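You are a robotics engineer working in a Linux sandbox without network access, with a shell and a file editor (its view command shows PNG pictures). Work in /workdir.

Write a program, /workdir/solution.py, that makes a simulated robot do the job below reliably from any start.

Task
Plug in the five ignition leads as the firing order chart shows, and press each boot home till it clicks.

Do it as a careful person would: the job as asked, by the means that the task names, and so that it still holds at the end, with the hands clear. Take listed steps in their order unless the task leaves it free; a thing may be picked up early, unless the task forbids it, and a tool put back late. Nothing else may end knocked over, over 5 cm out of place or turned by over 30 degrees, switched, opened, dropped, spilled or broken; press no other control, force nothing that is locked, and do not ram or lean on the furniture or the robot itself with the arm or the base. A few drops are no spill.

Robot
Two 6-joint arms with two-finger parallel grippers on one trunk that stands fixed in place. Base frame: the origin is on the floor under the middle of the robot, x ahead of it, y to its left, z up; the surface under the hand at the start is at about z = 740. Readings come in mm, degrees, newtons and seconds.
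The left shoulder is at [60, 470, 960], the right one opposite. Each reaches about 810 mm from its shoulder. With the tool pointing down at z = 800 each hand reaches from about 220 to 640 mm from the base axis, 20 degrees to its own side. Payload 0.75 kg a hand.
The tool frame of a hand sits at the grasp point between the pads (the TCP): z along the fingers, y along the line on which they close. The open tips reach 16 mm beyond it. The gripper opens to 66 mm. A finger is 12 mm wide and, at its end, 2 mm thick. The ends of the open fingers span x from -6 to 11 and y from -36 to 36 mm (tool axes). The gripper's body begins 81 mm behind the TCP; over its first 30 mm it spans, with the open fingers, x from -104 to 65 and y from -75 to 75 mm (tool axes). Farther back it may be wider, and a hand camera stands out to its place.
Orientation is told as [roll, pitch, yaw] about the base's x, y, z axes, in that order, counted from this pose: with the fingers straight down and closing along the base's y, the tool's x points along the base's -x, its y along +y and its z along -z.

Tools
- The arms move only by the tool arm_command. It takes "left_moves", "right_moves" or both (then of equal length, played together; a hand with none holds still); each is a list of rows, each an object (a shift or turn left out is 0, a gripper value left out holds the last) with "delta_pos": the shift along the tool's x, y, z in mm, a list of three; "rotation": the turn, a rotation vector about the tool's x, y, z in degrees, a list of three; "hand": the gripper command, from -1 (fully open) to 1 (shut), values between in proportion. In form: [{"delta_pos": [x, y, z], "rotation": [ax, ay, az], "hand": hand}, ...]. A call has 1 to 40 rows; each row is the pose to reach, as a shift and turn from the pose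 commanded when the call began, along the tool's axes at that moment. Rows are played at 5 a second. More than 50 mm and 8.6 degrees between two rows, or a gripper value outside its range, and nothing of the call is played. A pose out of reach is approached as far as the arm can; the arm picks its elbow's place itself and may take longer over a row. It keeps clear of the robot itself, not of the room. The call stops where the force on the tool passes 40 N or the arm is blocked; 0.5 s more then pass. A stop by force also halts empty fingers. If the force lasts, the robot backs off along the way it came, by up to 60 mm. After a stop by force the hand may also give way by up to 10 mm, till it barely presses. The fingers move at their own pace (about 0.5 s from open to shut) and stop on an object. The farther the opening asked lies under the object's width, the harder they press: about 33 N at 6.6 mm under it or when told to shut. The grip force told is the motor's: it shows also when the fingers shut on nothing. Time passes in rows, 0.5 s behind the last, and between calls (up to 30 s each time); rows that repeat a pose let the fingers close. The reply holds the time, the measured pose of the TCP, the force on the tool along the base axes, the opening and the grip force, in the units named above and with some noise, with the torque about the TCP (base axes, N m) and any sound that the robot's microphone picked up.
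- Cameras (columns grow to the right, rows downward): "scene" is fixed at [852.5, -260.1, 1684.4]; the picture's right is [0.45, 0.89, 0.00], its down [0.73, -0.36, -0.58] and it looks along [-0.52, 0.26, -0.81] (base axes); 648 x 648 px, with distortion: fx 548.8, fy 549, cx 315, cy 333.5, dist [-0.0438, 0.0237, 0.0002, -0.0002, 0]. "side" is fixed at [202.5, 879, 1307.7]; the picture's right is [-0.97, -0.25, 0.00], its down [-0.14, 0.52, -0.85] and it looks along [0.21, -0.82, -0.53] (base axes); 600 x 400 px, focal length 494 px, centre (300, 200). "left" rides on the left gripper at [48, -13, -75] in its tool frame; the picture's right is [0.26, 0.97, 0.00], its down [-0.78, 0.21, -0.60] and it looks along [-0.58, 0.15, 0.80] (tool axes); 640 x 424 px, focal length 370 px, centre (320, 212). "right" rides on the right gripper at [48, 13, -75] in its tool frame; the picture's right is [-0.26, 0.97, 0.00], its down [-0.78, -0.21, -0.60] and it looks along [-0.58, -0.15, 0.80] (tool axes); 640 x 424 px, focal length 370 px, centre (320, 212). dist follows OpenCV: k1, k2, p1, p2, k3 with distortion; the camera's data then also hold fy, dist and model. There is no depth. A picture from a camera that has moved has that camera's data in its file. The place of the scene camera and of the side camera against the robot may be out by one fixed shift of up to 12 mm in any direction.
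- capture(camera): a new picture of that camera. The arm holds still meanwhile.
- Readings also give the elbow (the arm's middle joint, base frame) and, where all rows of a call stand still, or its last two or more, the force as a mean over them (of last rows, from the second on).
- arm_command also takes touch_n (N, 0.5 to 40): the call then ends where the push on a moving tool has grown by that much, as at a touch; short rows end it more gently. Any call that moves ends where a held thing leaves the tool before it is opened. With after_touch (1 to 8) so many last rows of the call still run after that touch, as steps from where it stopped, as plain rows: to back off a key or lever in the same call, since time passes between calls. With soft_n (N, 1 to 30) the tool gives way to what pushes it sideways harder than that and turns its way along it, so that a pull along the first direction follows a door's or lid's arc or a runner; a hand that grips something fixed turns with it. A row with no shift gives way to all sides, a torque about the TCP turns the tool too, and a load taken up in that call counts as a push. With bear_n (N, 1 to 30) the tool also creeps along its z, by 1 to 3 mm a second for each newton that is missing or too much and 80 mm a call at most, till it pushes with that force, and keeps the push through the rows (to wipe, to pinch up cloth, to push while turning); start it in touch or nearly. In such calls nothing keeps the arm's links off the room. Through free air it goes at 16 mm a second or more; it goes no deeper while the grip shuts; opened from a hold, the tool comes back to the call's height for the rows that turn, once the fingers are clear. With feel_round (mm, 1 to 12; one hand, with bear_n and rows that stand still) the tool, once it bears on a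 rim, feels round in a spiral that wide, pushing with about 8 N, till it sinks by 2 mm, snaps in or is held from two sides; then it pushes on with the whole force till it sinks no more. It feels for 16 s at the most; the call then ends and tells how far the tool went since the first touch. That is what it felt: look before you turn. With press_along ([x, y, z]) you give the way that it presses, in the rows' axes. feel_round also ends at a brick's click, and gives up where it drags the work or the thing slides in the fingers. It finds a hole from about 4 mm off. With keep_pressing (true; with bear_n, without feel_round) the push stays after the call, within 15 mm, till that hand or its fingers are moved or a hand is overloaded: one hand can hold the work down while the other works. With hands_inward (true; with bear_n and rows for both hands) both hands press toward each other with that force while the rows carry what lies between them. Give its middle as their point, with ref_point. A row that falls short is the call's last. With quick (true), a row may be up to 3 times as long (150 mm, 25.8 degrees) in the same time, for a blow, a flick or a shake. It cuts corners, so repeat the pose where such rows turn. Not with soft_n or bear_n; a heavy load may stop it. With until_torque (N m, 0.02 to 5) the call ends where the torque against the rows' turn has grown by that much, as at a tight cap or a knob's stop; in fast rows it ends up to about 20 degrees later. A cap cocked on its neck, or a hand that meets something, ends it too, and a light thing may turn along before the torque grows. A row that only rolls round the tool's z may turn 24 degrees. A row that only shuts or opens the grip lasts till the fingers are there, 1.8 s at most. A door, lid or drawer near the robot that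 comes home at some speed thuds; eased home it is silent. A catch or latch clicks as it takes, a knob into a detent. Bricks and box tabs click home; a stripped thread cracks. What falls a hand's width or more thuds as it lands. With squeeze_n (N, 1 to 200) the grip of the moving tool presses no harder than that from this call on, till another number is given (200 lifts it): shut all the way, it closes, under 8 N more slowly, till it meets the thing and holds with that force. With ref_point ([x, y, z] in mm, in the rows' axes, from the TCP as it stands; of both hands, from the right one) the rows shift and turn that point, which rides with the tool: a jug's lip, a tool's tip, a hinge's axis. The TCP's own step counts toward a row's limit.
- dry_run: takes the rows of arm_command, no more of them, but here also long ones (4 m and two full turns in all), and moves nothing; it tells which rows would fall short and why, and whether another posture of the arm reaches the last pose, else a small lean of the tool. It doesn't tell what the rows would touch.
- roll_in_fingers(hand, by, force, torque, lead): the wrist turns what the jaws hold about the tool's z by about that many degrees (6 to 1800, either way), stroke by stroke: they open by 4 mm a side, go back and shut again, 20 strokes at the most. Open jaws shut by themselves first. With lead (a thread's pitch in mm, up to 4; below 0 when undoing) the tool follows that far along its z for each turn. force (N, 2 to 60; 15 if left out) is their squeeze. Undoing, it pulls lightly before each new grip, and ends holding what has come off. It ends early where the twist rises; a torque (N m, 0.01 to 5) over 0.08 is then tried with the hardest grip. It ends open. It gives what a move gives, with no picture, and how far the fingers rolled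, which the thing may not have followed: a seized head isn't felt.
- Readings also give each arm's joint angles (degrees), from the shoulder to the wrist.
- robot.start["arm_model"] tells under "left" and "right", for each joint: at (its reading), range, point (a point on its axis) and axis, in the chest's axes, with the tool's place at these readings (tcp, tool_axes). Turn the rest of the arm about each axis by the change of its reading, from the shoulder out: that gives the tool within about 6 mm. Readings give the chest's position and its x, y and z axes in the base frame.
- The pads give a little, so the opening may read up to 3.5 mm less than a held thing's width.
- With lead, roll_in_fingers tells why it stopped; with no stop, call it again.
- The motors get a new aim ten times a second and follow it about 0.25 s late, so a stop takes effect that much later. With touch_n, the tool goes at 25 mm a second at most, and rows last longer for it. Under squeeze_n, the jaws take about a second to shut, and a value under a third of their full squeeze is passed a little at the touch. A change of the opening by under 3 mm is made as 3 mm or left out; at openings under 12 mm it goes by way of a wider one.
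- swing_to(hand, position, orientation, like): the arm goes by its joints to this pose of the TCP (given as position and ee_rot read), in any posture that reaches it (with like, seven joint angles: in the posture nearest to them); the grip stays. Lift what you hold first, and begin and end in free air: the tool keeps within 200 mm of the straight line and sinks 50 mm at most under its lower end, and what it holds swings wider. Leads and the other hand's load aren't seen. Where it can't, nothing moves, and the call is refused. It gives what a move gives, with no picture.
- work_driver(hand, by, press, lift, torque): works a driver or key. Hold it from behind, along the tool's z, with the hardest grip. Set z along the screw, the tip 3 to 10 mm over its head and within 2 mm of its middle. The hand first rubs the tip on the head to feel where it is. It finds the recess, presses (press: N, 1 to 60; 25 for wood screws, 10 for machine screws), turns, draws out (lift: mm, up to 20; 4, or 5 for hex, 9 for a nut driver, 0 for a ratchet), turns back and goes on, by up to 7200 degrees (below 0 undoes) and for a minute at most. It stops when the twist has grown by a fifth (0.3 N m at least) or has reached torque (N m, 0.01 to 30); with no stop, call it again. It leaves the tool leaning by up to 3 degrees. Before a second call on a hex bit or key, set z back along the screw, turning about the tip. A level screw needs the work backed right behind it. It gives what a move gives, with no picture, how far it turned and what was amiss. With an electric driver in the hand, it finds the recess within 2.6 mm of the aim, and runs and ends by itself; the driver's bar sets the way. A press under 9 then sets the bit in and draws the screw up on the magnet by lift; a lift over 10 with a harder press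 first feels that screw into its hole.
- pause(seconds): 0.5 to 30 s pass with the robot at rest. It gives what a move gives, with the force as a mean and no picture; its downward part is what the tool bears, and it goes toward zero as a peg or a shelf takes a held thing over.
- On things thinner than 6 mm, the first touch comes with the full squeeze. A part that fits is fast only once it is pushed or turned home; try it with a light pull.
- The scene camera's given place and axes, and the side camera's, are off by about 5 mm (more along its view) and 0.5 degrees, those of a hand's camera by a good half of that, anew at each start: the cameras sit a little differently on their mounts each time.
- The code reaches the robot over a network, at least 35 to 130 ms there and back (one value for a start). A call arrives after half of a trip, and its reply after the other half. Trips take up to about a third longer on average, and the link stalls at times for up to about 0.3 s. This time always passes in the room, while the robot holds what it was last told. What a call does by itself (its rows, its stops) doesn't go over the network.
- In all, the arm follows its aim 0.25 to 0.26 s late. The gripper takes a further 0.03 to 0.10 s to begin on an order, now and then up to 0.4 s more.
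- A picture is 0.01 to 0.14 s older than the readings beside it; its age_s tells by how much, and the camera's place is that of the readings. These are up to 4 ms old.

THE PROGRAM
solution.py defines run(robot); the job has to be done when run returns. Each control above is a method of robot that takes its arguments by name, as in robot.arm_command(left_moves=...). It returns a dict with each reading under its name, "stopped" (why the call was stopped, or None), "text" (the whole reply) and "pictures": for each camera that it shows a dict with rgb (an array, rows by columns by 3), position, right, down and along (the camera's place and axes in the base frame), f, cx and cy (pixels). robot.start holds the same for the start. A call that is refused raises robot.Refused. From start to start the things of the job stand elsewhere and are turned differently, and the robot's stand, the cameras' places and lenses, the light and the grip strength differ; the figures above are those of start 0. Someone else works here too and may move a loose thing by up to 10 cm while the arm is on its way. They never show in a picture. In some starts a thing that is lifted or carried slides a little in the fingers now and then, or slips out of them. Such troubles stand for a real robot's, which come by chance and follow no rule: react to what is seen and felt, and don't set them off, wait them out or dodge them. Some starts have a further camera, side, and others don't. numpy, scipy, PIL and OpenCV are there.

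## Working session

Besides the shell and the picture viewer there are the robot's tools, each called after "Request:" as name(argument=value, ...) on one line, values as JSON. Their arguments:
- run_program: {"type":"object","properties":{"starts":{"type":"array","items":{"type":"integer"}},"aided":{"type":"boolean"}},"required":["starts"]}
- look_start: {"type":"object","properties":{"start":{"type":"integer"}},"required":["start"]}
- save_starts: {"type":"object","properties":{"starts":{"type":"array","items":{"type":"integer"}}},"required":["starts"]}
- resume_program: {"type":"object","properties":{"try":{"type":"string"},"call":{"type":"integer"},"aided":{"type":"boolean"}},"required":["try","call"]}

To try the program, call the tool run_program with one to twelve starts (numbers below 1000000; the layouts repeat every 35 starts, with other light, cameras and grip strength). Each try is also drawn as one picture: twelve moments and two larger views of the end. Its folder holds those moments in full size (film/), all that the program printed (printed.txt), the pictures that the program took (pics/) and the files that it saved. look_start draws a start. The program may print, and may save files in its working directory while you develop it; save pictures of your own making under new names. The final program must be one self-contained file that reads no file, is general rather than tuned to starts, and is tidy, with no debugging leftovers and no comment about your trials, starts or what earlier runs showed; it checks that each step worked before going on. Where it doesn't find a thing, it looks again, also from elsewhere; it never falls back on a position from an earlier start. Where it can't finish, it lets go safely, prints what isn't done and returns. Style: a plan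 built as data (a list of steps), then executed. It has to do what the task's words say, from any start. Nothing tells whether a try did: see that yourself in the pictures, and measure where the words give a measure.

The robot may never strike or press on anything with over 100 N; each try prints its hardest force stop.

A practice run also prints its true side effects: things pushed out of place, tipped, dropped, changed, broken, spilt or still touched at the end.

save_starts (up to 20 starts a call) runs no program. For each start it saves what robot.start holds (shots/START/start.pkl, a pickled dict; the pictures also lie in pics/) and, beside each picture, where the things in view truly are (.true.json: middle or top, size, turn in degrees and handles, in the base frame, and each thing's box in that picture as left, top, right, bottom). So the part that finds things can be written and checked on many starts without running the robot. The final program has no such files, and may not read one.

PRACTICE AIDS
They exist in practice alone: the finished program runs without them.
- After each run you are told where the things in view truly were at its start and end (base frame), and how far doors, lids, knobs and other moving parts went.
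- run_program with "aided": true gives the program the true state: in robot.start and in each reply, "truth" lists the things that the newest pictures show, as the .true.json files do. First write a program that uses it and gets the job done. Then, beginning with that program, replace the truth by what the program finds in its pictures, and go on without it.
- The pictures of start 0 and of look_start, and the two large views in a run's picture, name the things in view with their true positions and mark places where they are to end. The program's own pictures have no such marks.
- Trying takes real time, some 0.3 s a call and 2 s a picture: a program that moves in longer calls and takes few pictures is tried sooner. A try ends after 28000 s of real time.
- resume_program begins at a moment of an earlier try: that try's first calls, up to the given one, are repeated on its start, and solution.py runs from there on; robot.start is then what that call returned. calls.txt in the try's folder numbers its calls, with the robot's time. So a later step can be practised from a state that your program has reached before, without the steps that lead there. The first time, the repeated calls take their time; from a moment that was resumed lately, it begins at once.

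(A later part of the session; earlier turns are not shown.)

View /workdir/v/sc0.png

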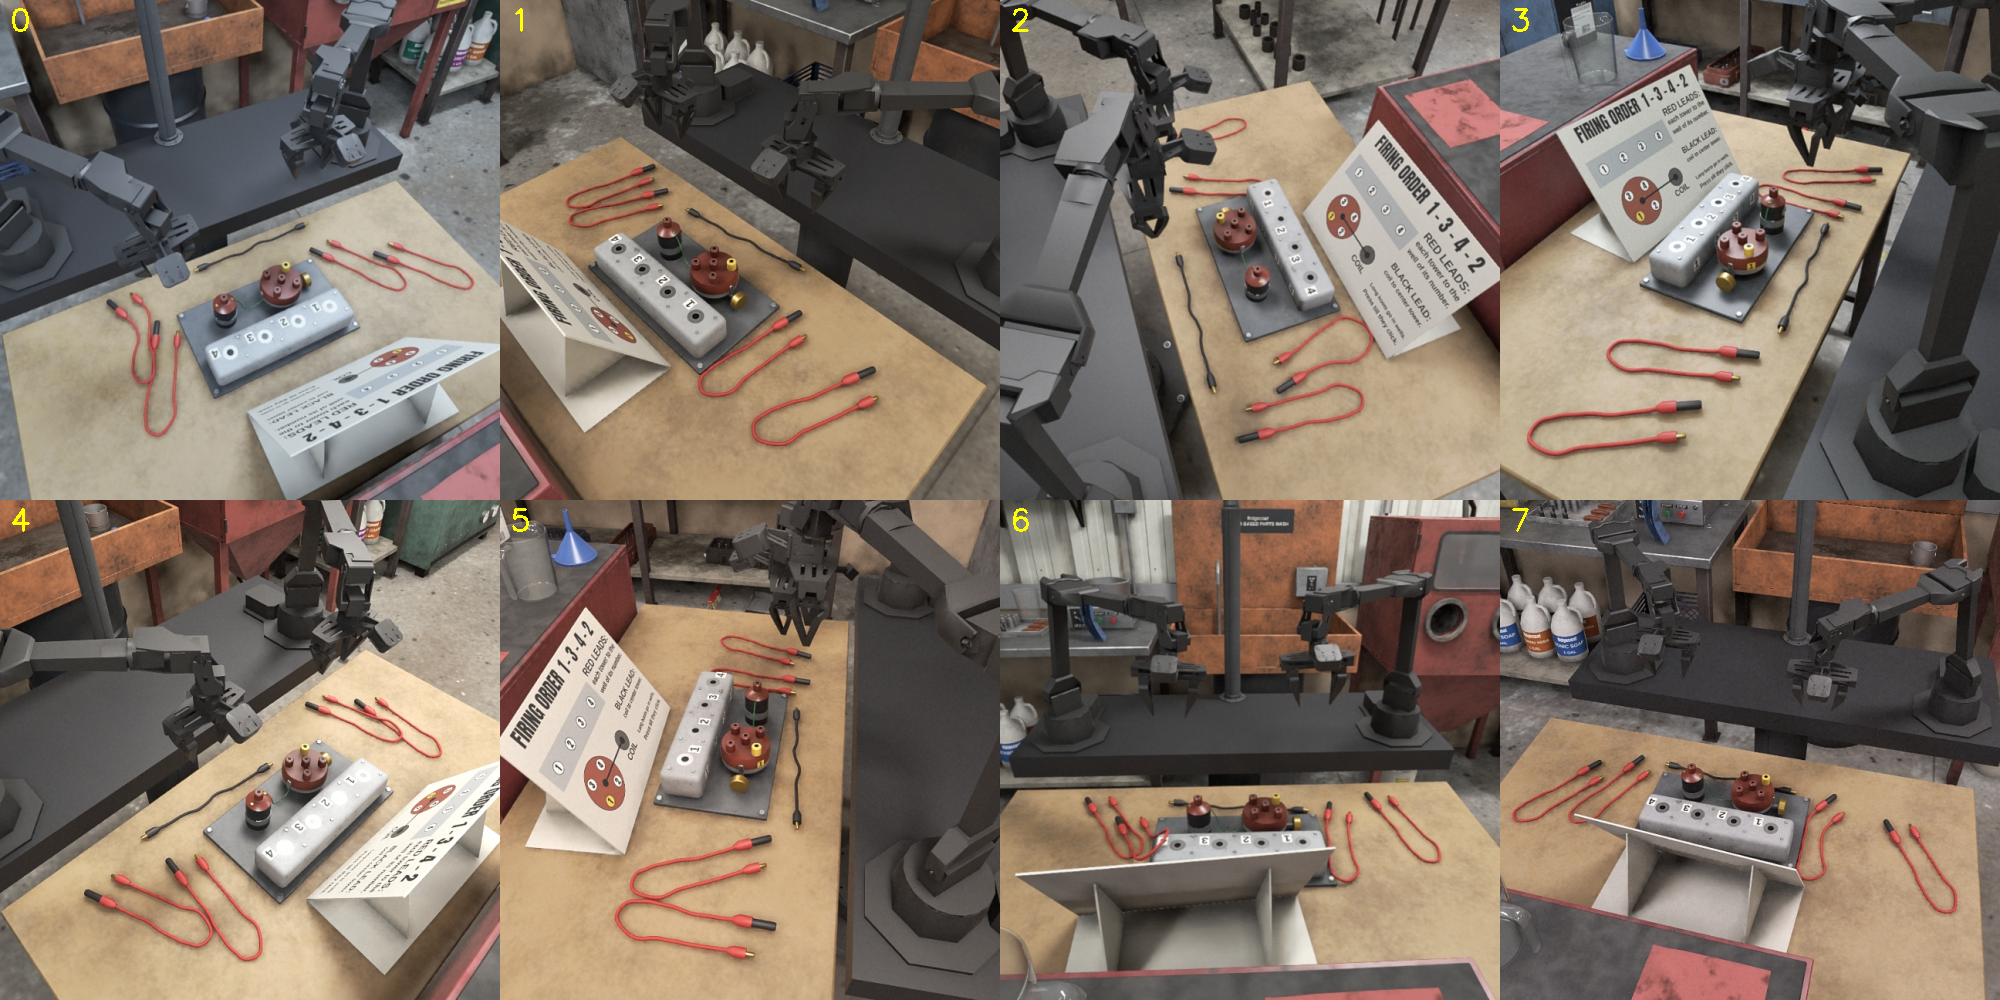

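View /workdir/v/sc1.png

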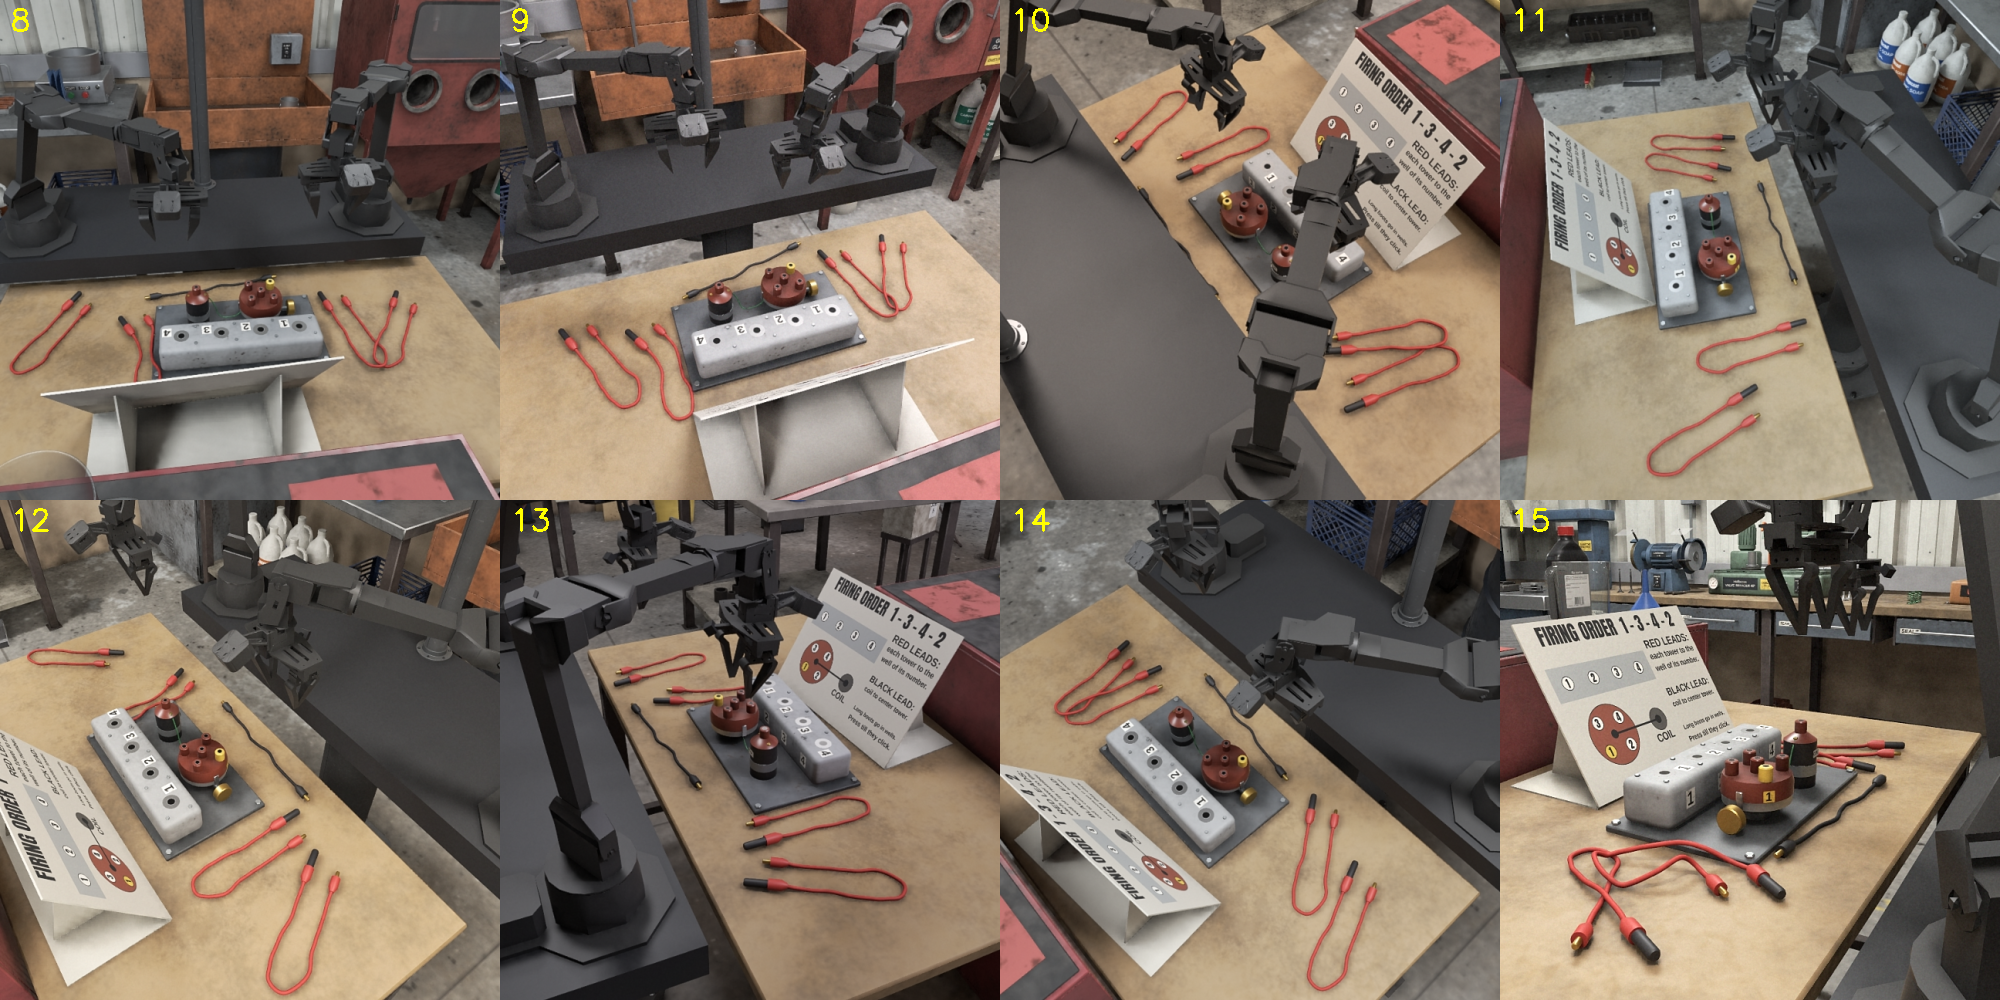

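View /workdir/v/sc2.png

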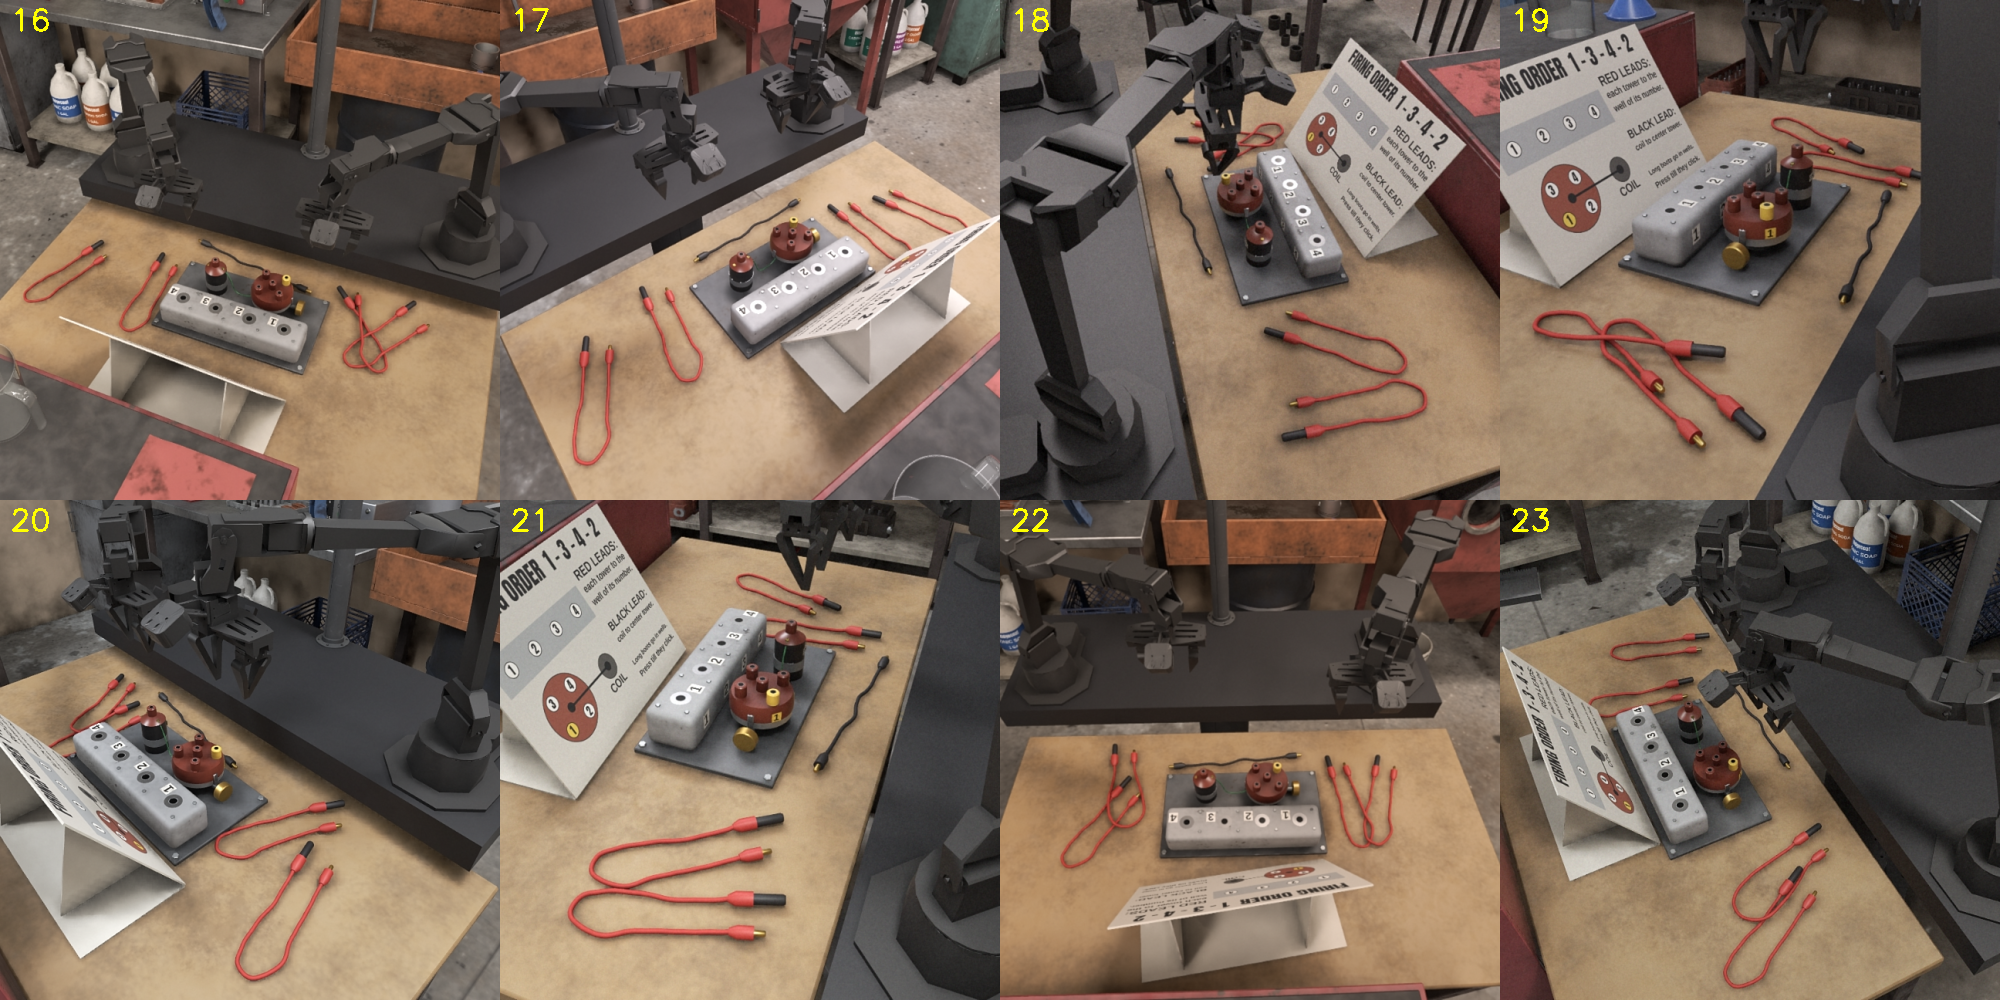

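```bash
cd /workdir; python3 -c "
import json,glob,numpy as np,cv2
names=set()
M=[]
for i in range(35):
    T={}
    th=[]
    for f in glob.glob(f'shots/{i}/pics/*.true.json'):
        for t in json.load(open(f))['things']:
            names.add(t['name'])
            T[(t['name'],tuple(t['centre']))]=t
    im=np.full((250,400,3),255,np.uint8)
    def P(p): return (int(200-p[1]*0.3),int(240-(p[0]-50)*0.3))
    for t in T.values():
        c=(0,0,255) if 'red' in t['name'] else (0,0,0)
        if 'boot' in t['name']:
            a=np.radians(t['yaw']); d=np.array([np.sin(a),-np.cos(a)])*t['size'][2]/2
            p=np.array(t['centre'][:2])
            cv2.line(im,P(p-d),P(p+d),c,4 if 'long' in t['name'] else 2)
        else:
            cv2.polylines(im,[np.array([P(q) for q in t['corners']])],True,(200,200,200),1)
    cv2.circle(im,P((60,470)),5,(255,0,0));cv2.circle(im,P((60,-470)),5,(255,0,0))
    cv2.putText(im,str(i),(5,20),0,0.7,(0,0,0),1); cv2.rectangle(im,(0,0),(399,249),(0,0,0))
    M.append(im)
    print(i,len(T),[(t['name'][:5],t['centre'],t['yaw'],t['tilt']) for t in T.values() if 'boot' in t['name'] and (t['tilt']<87 or t['centre'][2]>750)])
print(names)
cv2.imwrite('v/lay.png',np.vstack([np.hstack(M[k*5:k*5+5]) for k in range(7)]))
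"
```

```text
0 15 []Traceback (most recent call last):
  File "<string>", line 21, in <module>
    cv2.polylines(im,[np.array([P(q) for q in t['corners']])],True,(200,200,200),1)
                                              ~^^^^^^^^^^^
KeyError: 'corners'
```

View /workdir/v/lay.png

```text
The path /workdir/v/lay.png does not exist. Please provide a valid path.
```

```bash
cd /workdir; python3 -c "
import json,glob,numpy as np,cv2
names=set()
M=[]
for i in range(35):
    T={}
    th=[]
    for f in glob.glob(f'shots/{i}/pics/*.true.json'):
        for t in json.load(open(f))['things']:
            names.add(t['name'])
            T[(t['name'],tuple(t['centre']))]=t
    im=np.full((250,400,3),255,np.uint8)
    def P(p): return (int(200-p[1]*0.3),int(240-(p[0]-50)*0.3))
    for t in T.values():
        c=(0,0,255) if 'red' in t['name'] else (0,0,0)
        if 'boot' in t['name']:
            a=np.radians(t['yaw']); d=np.array([np.sin(a),-np.cos(a)])*t['size'][2]/2
            p=np.array(t['centre'][:2])
            cv2.line(im,P(p-d),P(p+d),c,4 if 'long' in t['name'] else 2)
        elif 'corners' in t:
            cv2.polylines(im,[np.array([P(q) for q in t['corners']])],True,(200,200,200),1)
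        else: print(i,t)
    cv2.circle(im,P((60,470)),5,(255,0,0));cv2.circle(im,P((60,-470)),5,(255,0,0))
    cv2.putText(im,str(i),(5,20),0,0.7,(0,0,0),1); cv2.rectangle(im,(0,0),(399,249),(0,0,0))
    M.append(im)
    print(i,len(T),[(t['name'][:5],t['centre'],t['yaw'],t.get('tilt')) for t in T.values() if 'boot' in t['name'] and (t.get('tilt',0)<87 or t['centre'][2]>750)])
print(names)
cv2.imwrite('v/lay.png',np.vstack([np.hstack(M[k*5:k*5+5]) for k in range(7)]))
" | cut -c1-400
```

```text
0 15 []
1 {'name': 'firing order chart', 'centre': [731.0, -121.0, 873.0], 'size': [420.0, 193.0, 265.0], 'yaw': -92.0, 'tilt': 0, 'foot_top_z': [740.0, 1005.0], 'box': [0, 239, 204, 424]}
1 16 []
2 15 []
3 {'name': 'firing order chart', 'centre': [735.0, 24.0, 873.0], 'size': [420.0, 193.0, 265.0], 'yaw': -96.0, 'tilt': 0, 'foot_top_z': [740.0, 1005.0], 'box': [0, 257, 301, 424]}
3 16 []
4 {'name': 'firing order chart', 'centre': [696.0, 106.0, 873.0], 'size': [420.0, 193.0, 265.0], 'yaw': -92.0, 'tilt': 0, 'foot_top_z': [740.0, 1005.0], 'box': [0, 196, 358, 424]}
4 16 []
5 {'name': 'firing order chart', 'centre': [691.0, 216.0, 873.0], 'size': [420.0, 193.0, 265.0], 'yaw': -85.0, 'tilt': 0, 'foot_top_z': [740.0, 1005.0], 'box': [55, 190, 388, 424]}
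5 16 []
6 {'name': 'firing order chart', 'centre': [695.0, -92.0, 873.0], 'size': [420.0, 193.0, 265.0], 'yaw': -85.0, 'tilt': 0, 'foot_top_z': [740.0, 1005.0], 'box': [0, 217, 208, 424]}
6 16 []
7 15 []
8 {'name': 'firing order chart', 'centre': [664.0, -43.0, 873.0], 'size': [420.0, 193.0, 265.0], 'yaw': -88.0, 'tilt': 0, 'foot_top_z': [740.0, 1005.0], 'box': [0, 160, 200, 424]}
8 16 []
9 15 []
10 {'name': 'firing order chart', 'centre': [664.0, -64.0, 873.0], 'size': [420.0, 193.0, 265.0], 'yaw': -94.0, 'tilt': 0, 'foot_top_z': [740.0, 1005.0], 'box': [0, 194, 279, 424]}
10 16 []
11 15 []
12 15 []
13 15 []
14 {'name': 'firing order chart', 'centre': [709.0, 18.0, 873.0], 'size': [420.0, 193.0, 265.0], 'yaw': -84.0, 'tilt': 0, 'foot_top_z': [740.0, 1005.0], 'box': [47, 234, 357, 424]}
14 16 []
15 {'name': 'firing order chart', 'centre': [762.0, -123.0, 873.0], 'size': [420.0, 193.0, 265.0], 'yaw': -91.0, 'tilt': 0, 'foot_top_z': [740.0, 1005.0], 'box': [0, 258, 260, 424]}
15 16 [('red l', [399.0, -276.0, 751.0], -83.0, 83)]
16 {'name': 'firing order chart', 'centre': [678.0, -31.0, 873.0], 'size': [420.0, 193.0, 265.0], 'yaw': -92.0, 'tilt': 0, 'foot_top_z': [740.0, 1005.0], 'box': [0, 191, 276, 424]}
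16 16 [('red s', [281.0, 428.0, 748.0], 46.0, 86), ('red l', [259.0, 229.0, 753.0], -18.0, 99)]
17 {'name': 'firing order chart', 'centre': [668.0, 144.0, 874.0], 'size': [420.0, 193.0, 265.0], 'yaw': -89.0, 'tilt': 1, 'foot_top_z': [740.0, 1008.0], 'box': [51, 228, 402, 424]}
17 16 []
18 {'name': 'firing order chart', 'centre': [692.0, 23.0, 873.0], 'size': [420.0, 193.0, 265.0], 'yaw': -84.0, 'tilt': 0, 'foot_top_z': [740.0, 1005.0], 'box': [0, 205, 381, 424]}
18 16 []
19 {'name': 'firing order chart', 'centre': [691.0, 63.0, 873.0], 'size': [420.0, 193.0, 265.0], 'yaw': -92.0, 'tilt': 0, 'foot_top_z': [740.0, 1005.0], 'box': [0, 214, 364, 424]}
19 16 [('red l', [358.0, 320.0, 754.0], -73.0, 90)]
20 {'name': 'firing order chart', 'centre': [614.0, 75.0, 873.0], 'size': [420.0, 193.0, 265.0], 'yaw': -91.0, 'tilt': 0, 'foot_top_z': [740.0, 1005.0], 'box': [0, 112, 327, 424]}
20 16 [('red l', [312.0, -217.0, 750.0], 82.0, 85)]
21 {'name': 'firing order chart', 'centre': [695.0, 161.0, 873.0], 'size': [420.0, 193.0, 265.0], 'yaw': -88.0, 'tilt': 0, 'foot_top_z': [740.0, 1005.0], 'box': [45, 232, 403, 424]}
21 16 []
22 {'name': 'firing order chart', 'centre': [698.0, 36.0, 873.0], 'size': [420.0, 193.0, 265.0], 'yaw': -82.0, 'tilt': 0, 'foot_top_z': [740.0, 1005.0], 'box': [0, 138, 255, 424]}
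22 16 []
23 {'name': 'firing order chart', 'centre': [667.0, -108.0, 873.0], 'size': [420.0, 193.0, 265.0], 'yaw': -89.0, 'tilt': 0, 'foot_top_z': [740.0, 1007.0], 'box': [0, 236, 252, 424]}
23 16 []
24 15 []
25 15 [('red l', [465.0, 339.0, 749.0], 78.0, 86)]
26 {'name': 'firing order chart', 'centre': [727.0, 95.0, 873.0], 'size': [420.0, 193.0, 265.0], 'yaw': -81.0, 'tilt': 0, 'foot_top_z': [740.0, 1005.0], 'box': [59, 290, 386, 424]}
26 16 [('red l', [390.0, 360.0, 750.0], 81.0, 85)]
27 {'name': 'firing order chart', 'centre': [749.0, 73.0, 873.0], 'size': [420.0, 193.0, 265.0], 'yaw': -91.0, 'tilt': 0, 'foot_top_z': [740.0, 1005.0], 'box': [24, 269, 383, 424]}
27 16 []
28 15 []
29 15 []
30 15 []
31 15 []
32 {'name': 'firing order chart', 'centre': [693.0, -128.0, 873.0], 'size': [420.0, 193.0, 265.0], 'yaw': -93.0, 'tilt': 0, 'foot_top_z': [740.0, 1005.0], 'box': [0, 204, 204, 424]}
32 16 []
33 {'name': 'firing order chart', 'centre': [714.0, -128.0, 873.0], 'size': [420.0, 193.0, 265.0], 'yaw': -87.0, 'tilt': 0, 'foot_top_z': [740.0, 1005.0], 'box': [0, 217, 275, 424]}
33 16 []
34 15 []
{'red long boot', 'black short boot', 'red ignition lead', 'firing order chart', 'red short boot', 'black ignition lead'}
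```

View /workdir/v/lay.png

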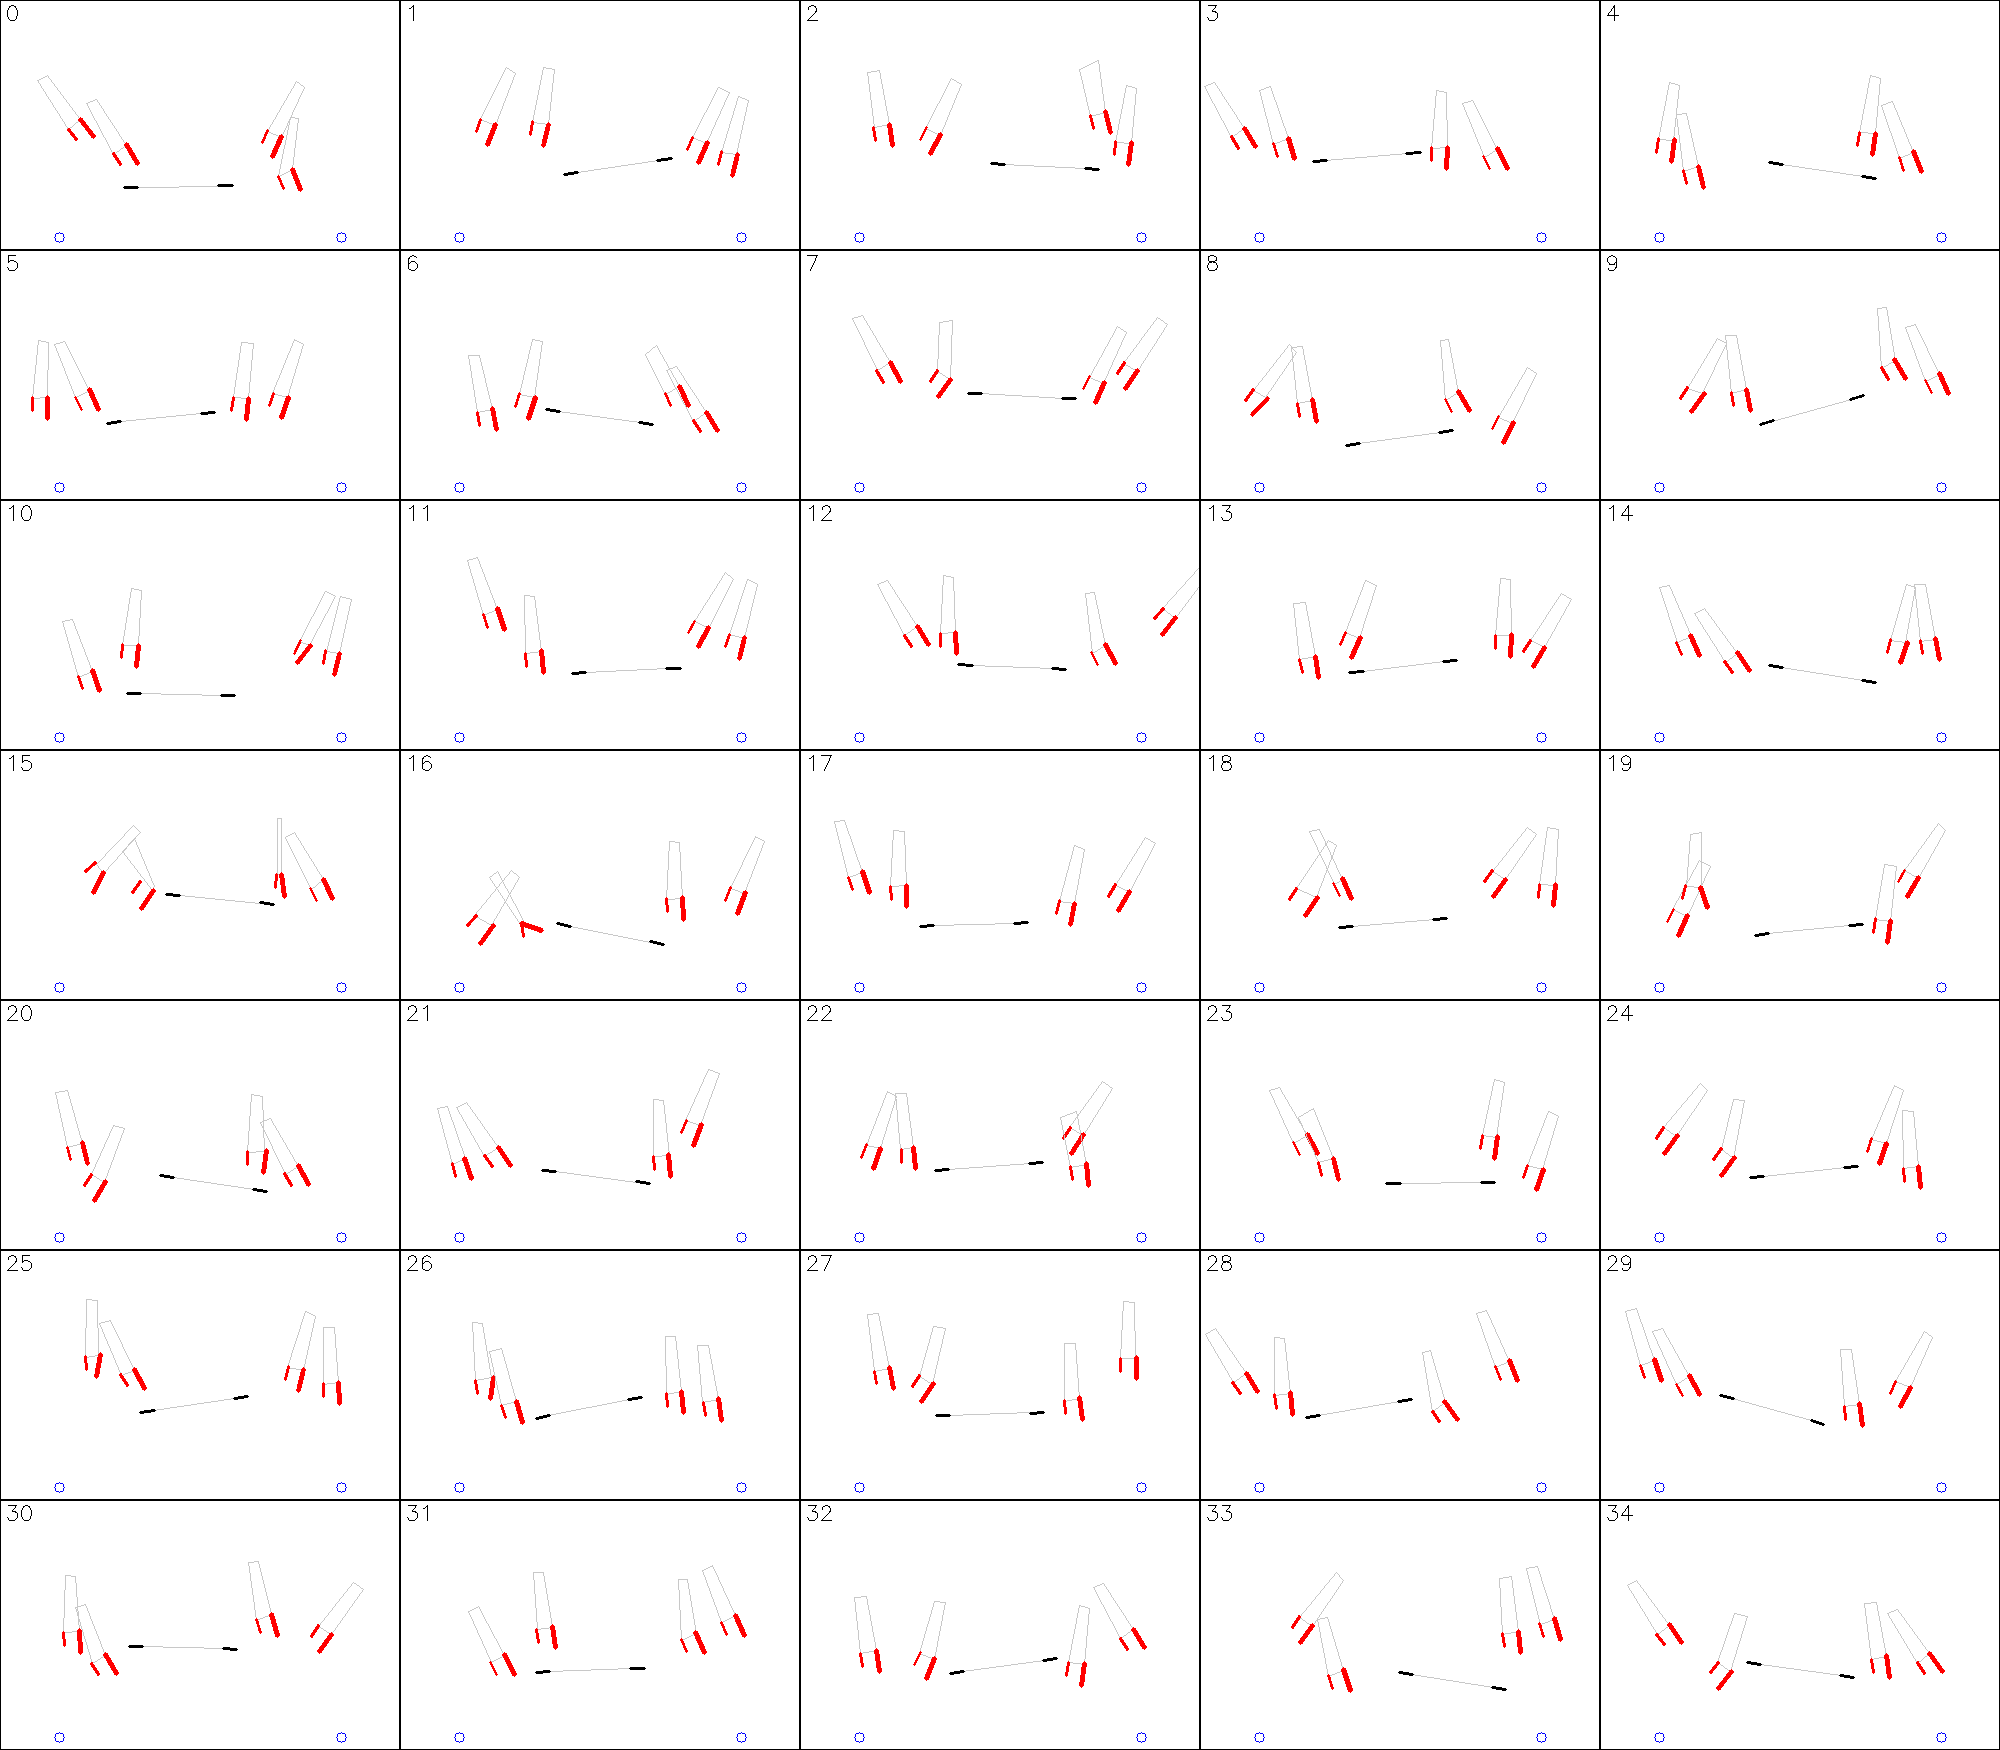

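```bash
cd /workdir; python3 -c "
import pickle, numpy as np, cv2
s=pickle.load(open('shots/15/start.pkl','rb'))
a=cv2.resize(s['pictures']['scene']['rgb'][120:648,0:560],None,fx=2,fy=2,interpolation=cv2.INTER_CUBIC)
cv2.imwrite('v/a.png',a[...,::-1])
ims=[]
for i in [4,5,14,17,18,21]:
    s=pickle.load(open(f'shots/{i}/start.pkl','rb'))
    ims.append(s['pictures']['left']['rgb'])
cv2.imwrite('v/b.png',np.vstack([np.hstack(ims[:3]),np.hstack(ims[3:])])[...,::-1])
"
```

```text
(no output)
```

View /workdir/v/a.png

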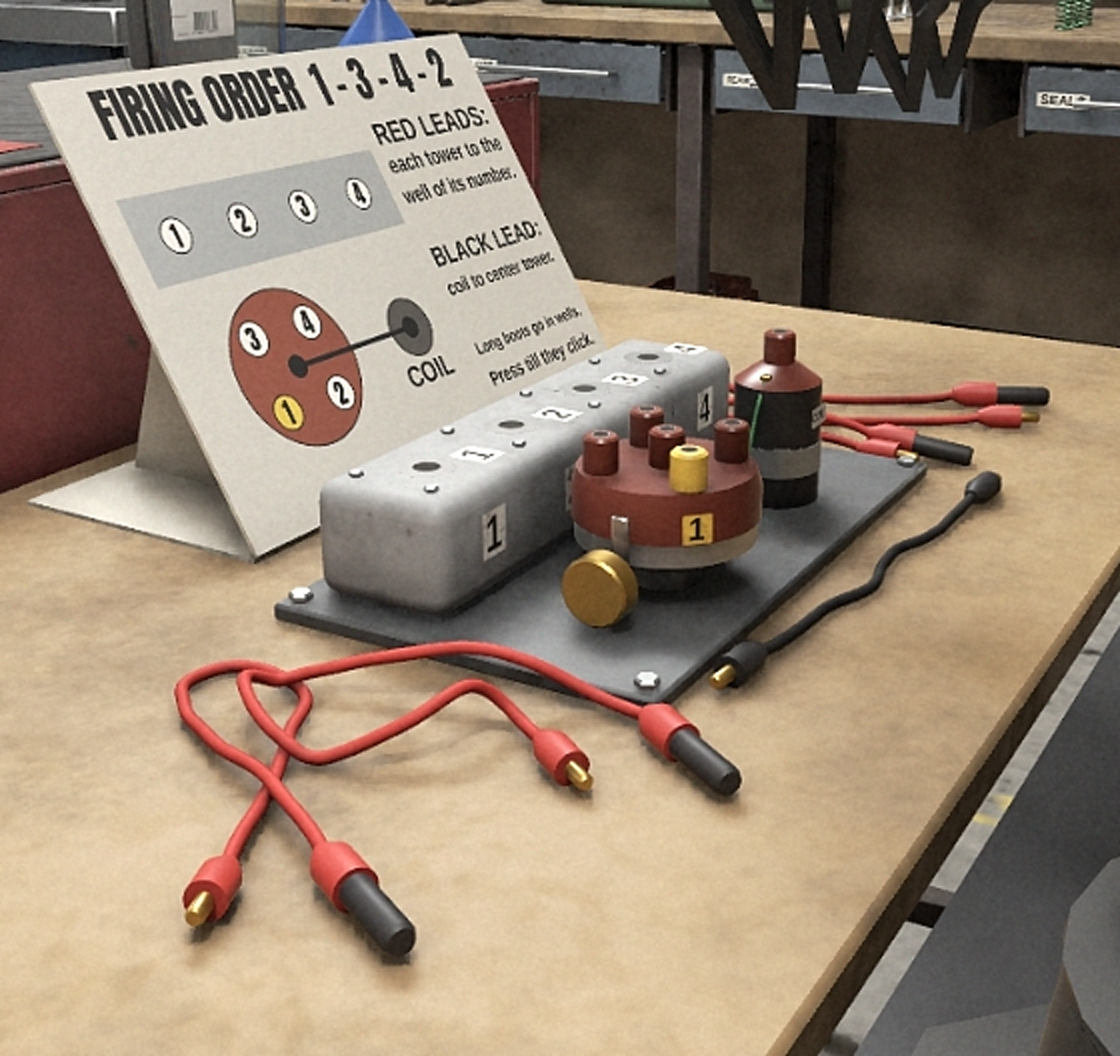

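View /workdir/v/b.png

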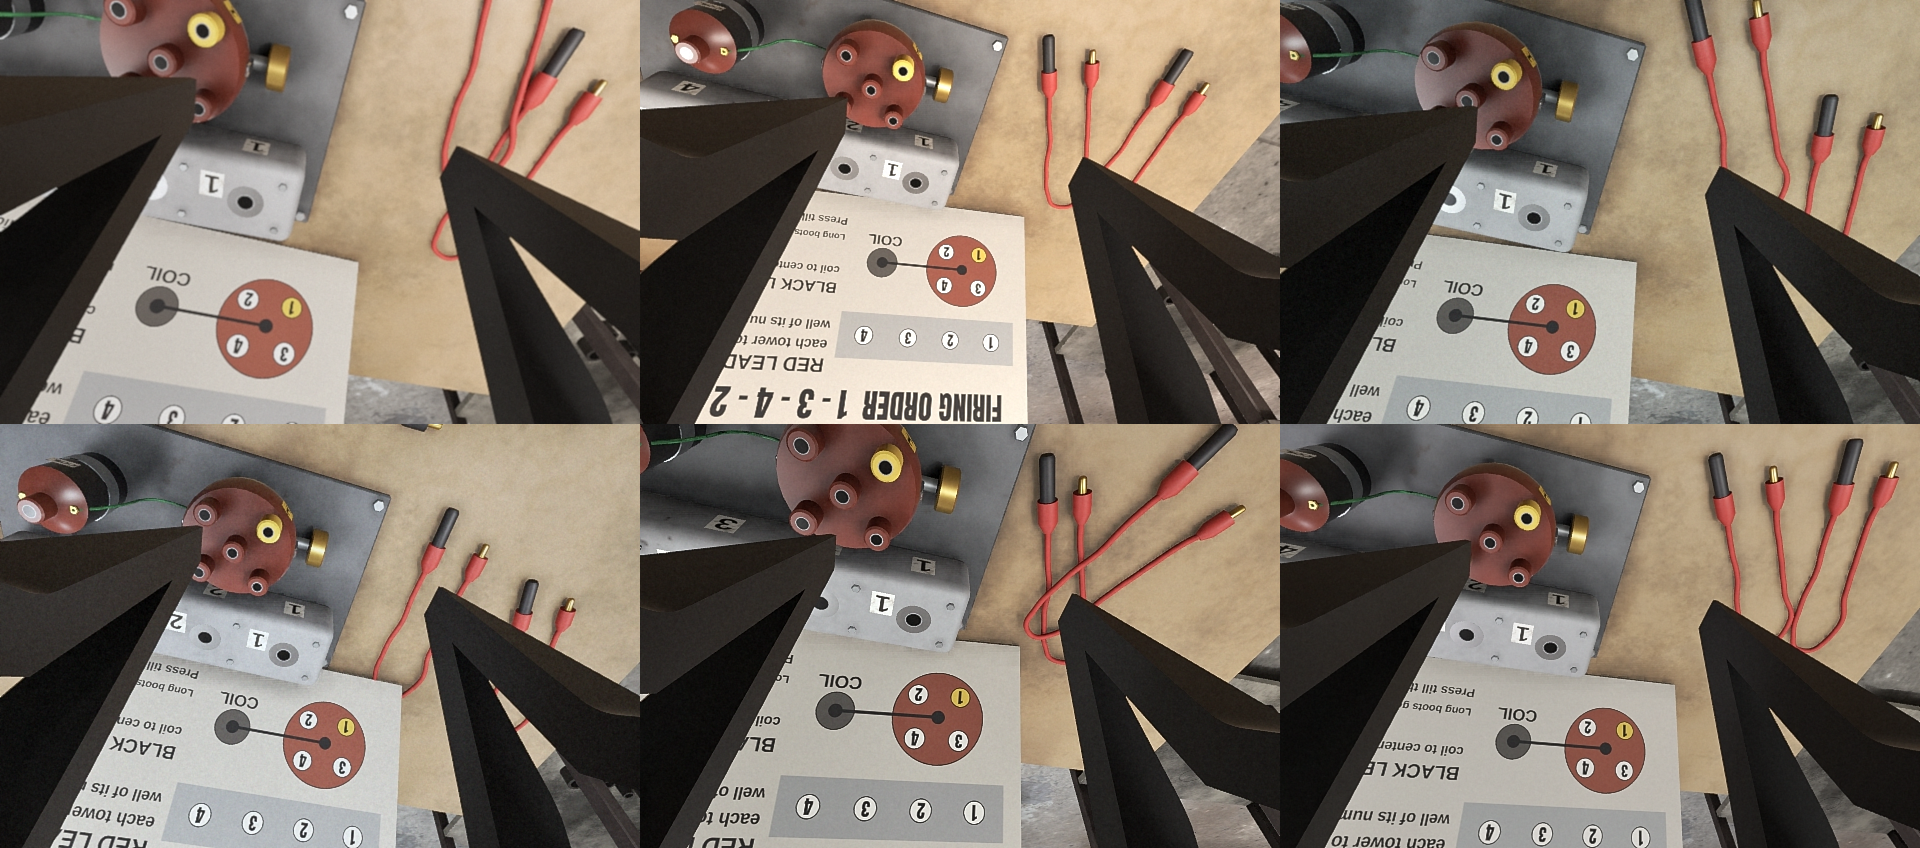

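```bash
cd /workdir; cat > dev/util.py <<'E'
import pickle, json, glob, numpy as np, cv2
def start(i): return pickle.load(open(f'/workdir/shots/{i}/start.pkl','rb'))
def truth(i):
    T={}
    for f in glob.glob(f'/workdir/shots/{i}/pics/*.true.json'):
        for t in json.load(open(f))['things']: T[(t['name'],tuple(t['centre']))]=t
    return list(T.values())
def proj(p,P):
    P=np.atleast_2d(P)-np.array(p['position'])
    z=P@np.array(p['along']); x=P@np.array(p['right'])/z; y=P@np.array(p['down'])/z
    if 'dist' in p:
        k1,k2,p1,p2,k3=p['dist']; r=x*x+y*y; g=1+k1*r+k2*r*r+k3*r**3
        x,y=x*g+2*p1*x*y+p2*(r+2*x*x), y*g+p1*(r+2*y*y)+2*p2*x*y
    return np.c_[p['f']*x+p['cx'],p.get('fy',p['f'])*y+p['cy']]
def ortho(p,z,x0=150,x1=700,y0=-300,y1=300,s=1.0):
    xs=np.arange(x1,x0,-s); ys=np.arange(y1,y0,-s)
    X,Y=np.meshgrid(xs,ys,indexing='ij')
    uv=proj(p,np.c_[X.ravel(),Y.ravel(),np.full(X.size,z)]).astype(np.float32).reshape(*X.shape,2)
    return cv2.remap(p['rgb'],uv[...,0],uv[...,1],cv2.INTER_CUBIC)
def sheet(ims,n,name):
    h=max(i.shape[0] for i in ims); w=max(i.shape[1] for i in ims)
    ims=[cv2.copyMakeBorder(i,0,h-i.shape[0],0,w-i.shape[1],cv2.BORDER_CONSTANT) for i in ims]
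    while len(ims)%n: ims.append(np.zeros_like(ims[0]))
    cv2.imwrite('/workdir/v/'+name+'.png',np.vstack([np.hstack(ims[k:k+n]) for k in range(0,len(ims),n)])[...,::-1])
E
python3 -c "
import sys; sys.path.insert(0,'dev')
from util import *
ims=[]
for i in range(35):
    s=start(i); p=s['pictures']['side']
    # view on the plane of the chart
    ys=np.linspace(400,-350,280); t=np.linspace(1,0,170)
    T,Y=np.meshgrid(t,ys,indexing='ij')
    ch=[q for q in truth(i) if 'chart' in q['name']]
    cx=ch[0]['centre'][0] if ch else 720
    cy=ch[0]['centre'][1] if ch else 0
    Y=cy+(Y-25)*(0.62 if ch else 1)
    uv=proj(p,np.c_[(cx-96+T*170).ravel(),Y.ravel(),(740+T*275).ravel()]).astype(np.float32).reshape(170,280,2)
    im=cv2.remap(p['rgb'],uv[...,0],uv[...,1],cv2.INTER_CUBIC)
    cv2.putText(im,str(i),(2,165),0,.6,(0,0,255),2); ims.append(im)
sheet(ims,7,'a')
"
cat > solution.py <<'E'
import numpy as np, os, sys, time
def run(robot):
    print(os.getcwd(), os.listdir('.'), os.cpu_count(), sys.version, dir(robot))
    t=time.time()
    r=robot.arm_command(left_moves=[{"delta_pos":[0,0,10*k],"rotation":[0,0,0],"hand":-1} for k in range(1,5)])
    print(time.time()-t, r['text'], list(r), list(r['pictures']))
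    t=time.time()
    r=robot.capture(camera='left')
    print(time.time()-t, r['text'], list(r), list(r['pictures']))
    t=time.time()
    r=robot.pause(seconds=10)
    print(time.time()-t, r['text'], list(r), list(r['pictures']))
    t=time.time()
    r=robot.dry_run(left_moves=[{"delta_pos":[-100,0,200],"rotation":[0,45,0]},{"delta_pos":[-600,0,200],"rotation":[0,45,0]}])
    print(time.time()-t, r)
    t=time.time()
    r=robot.swing_to(hand='left',position=[300,250,1000],orientation=[0,20,0])
    print(time.time()-t, r['text'], list(r), list(r['pictures']))
    t=time.time()
    r=robot.capture(camera='scene')
    print(time.time()-t)
    t=time.time()
    r=robot.arm_command(left_moves=[{"hand":0}]*4,right_moves=[{"hand":1}]*4)
    print(time.time()-t, r['text'], list(r), list(r['pictures']))
E
```

```text
(no output)
```

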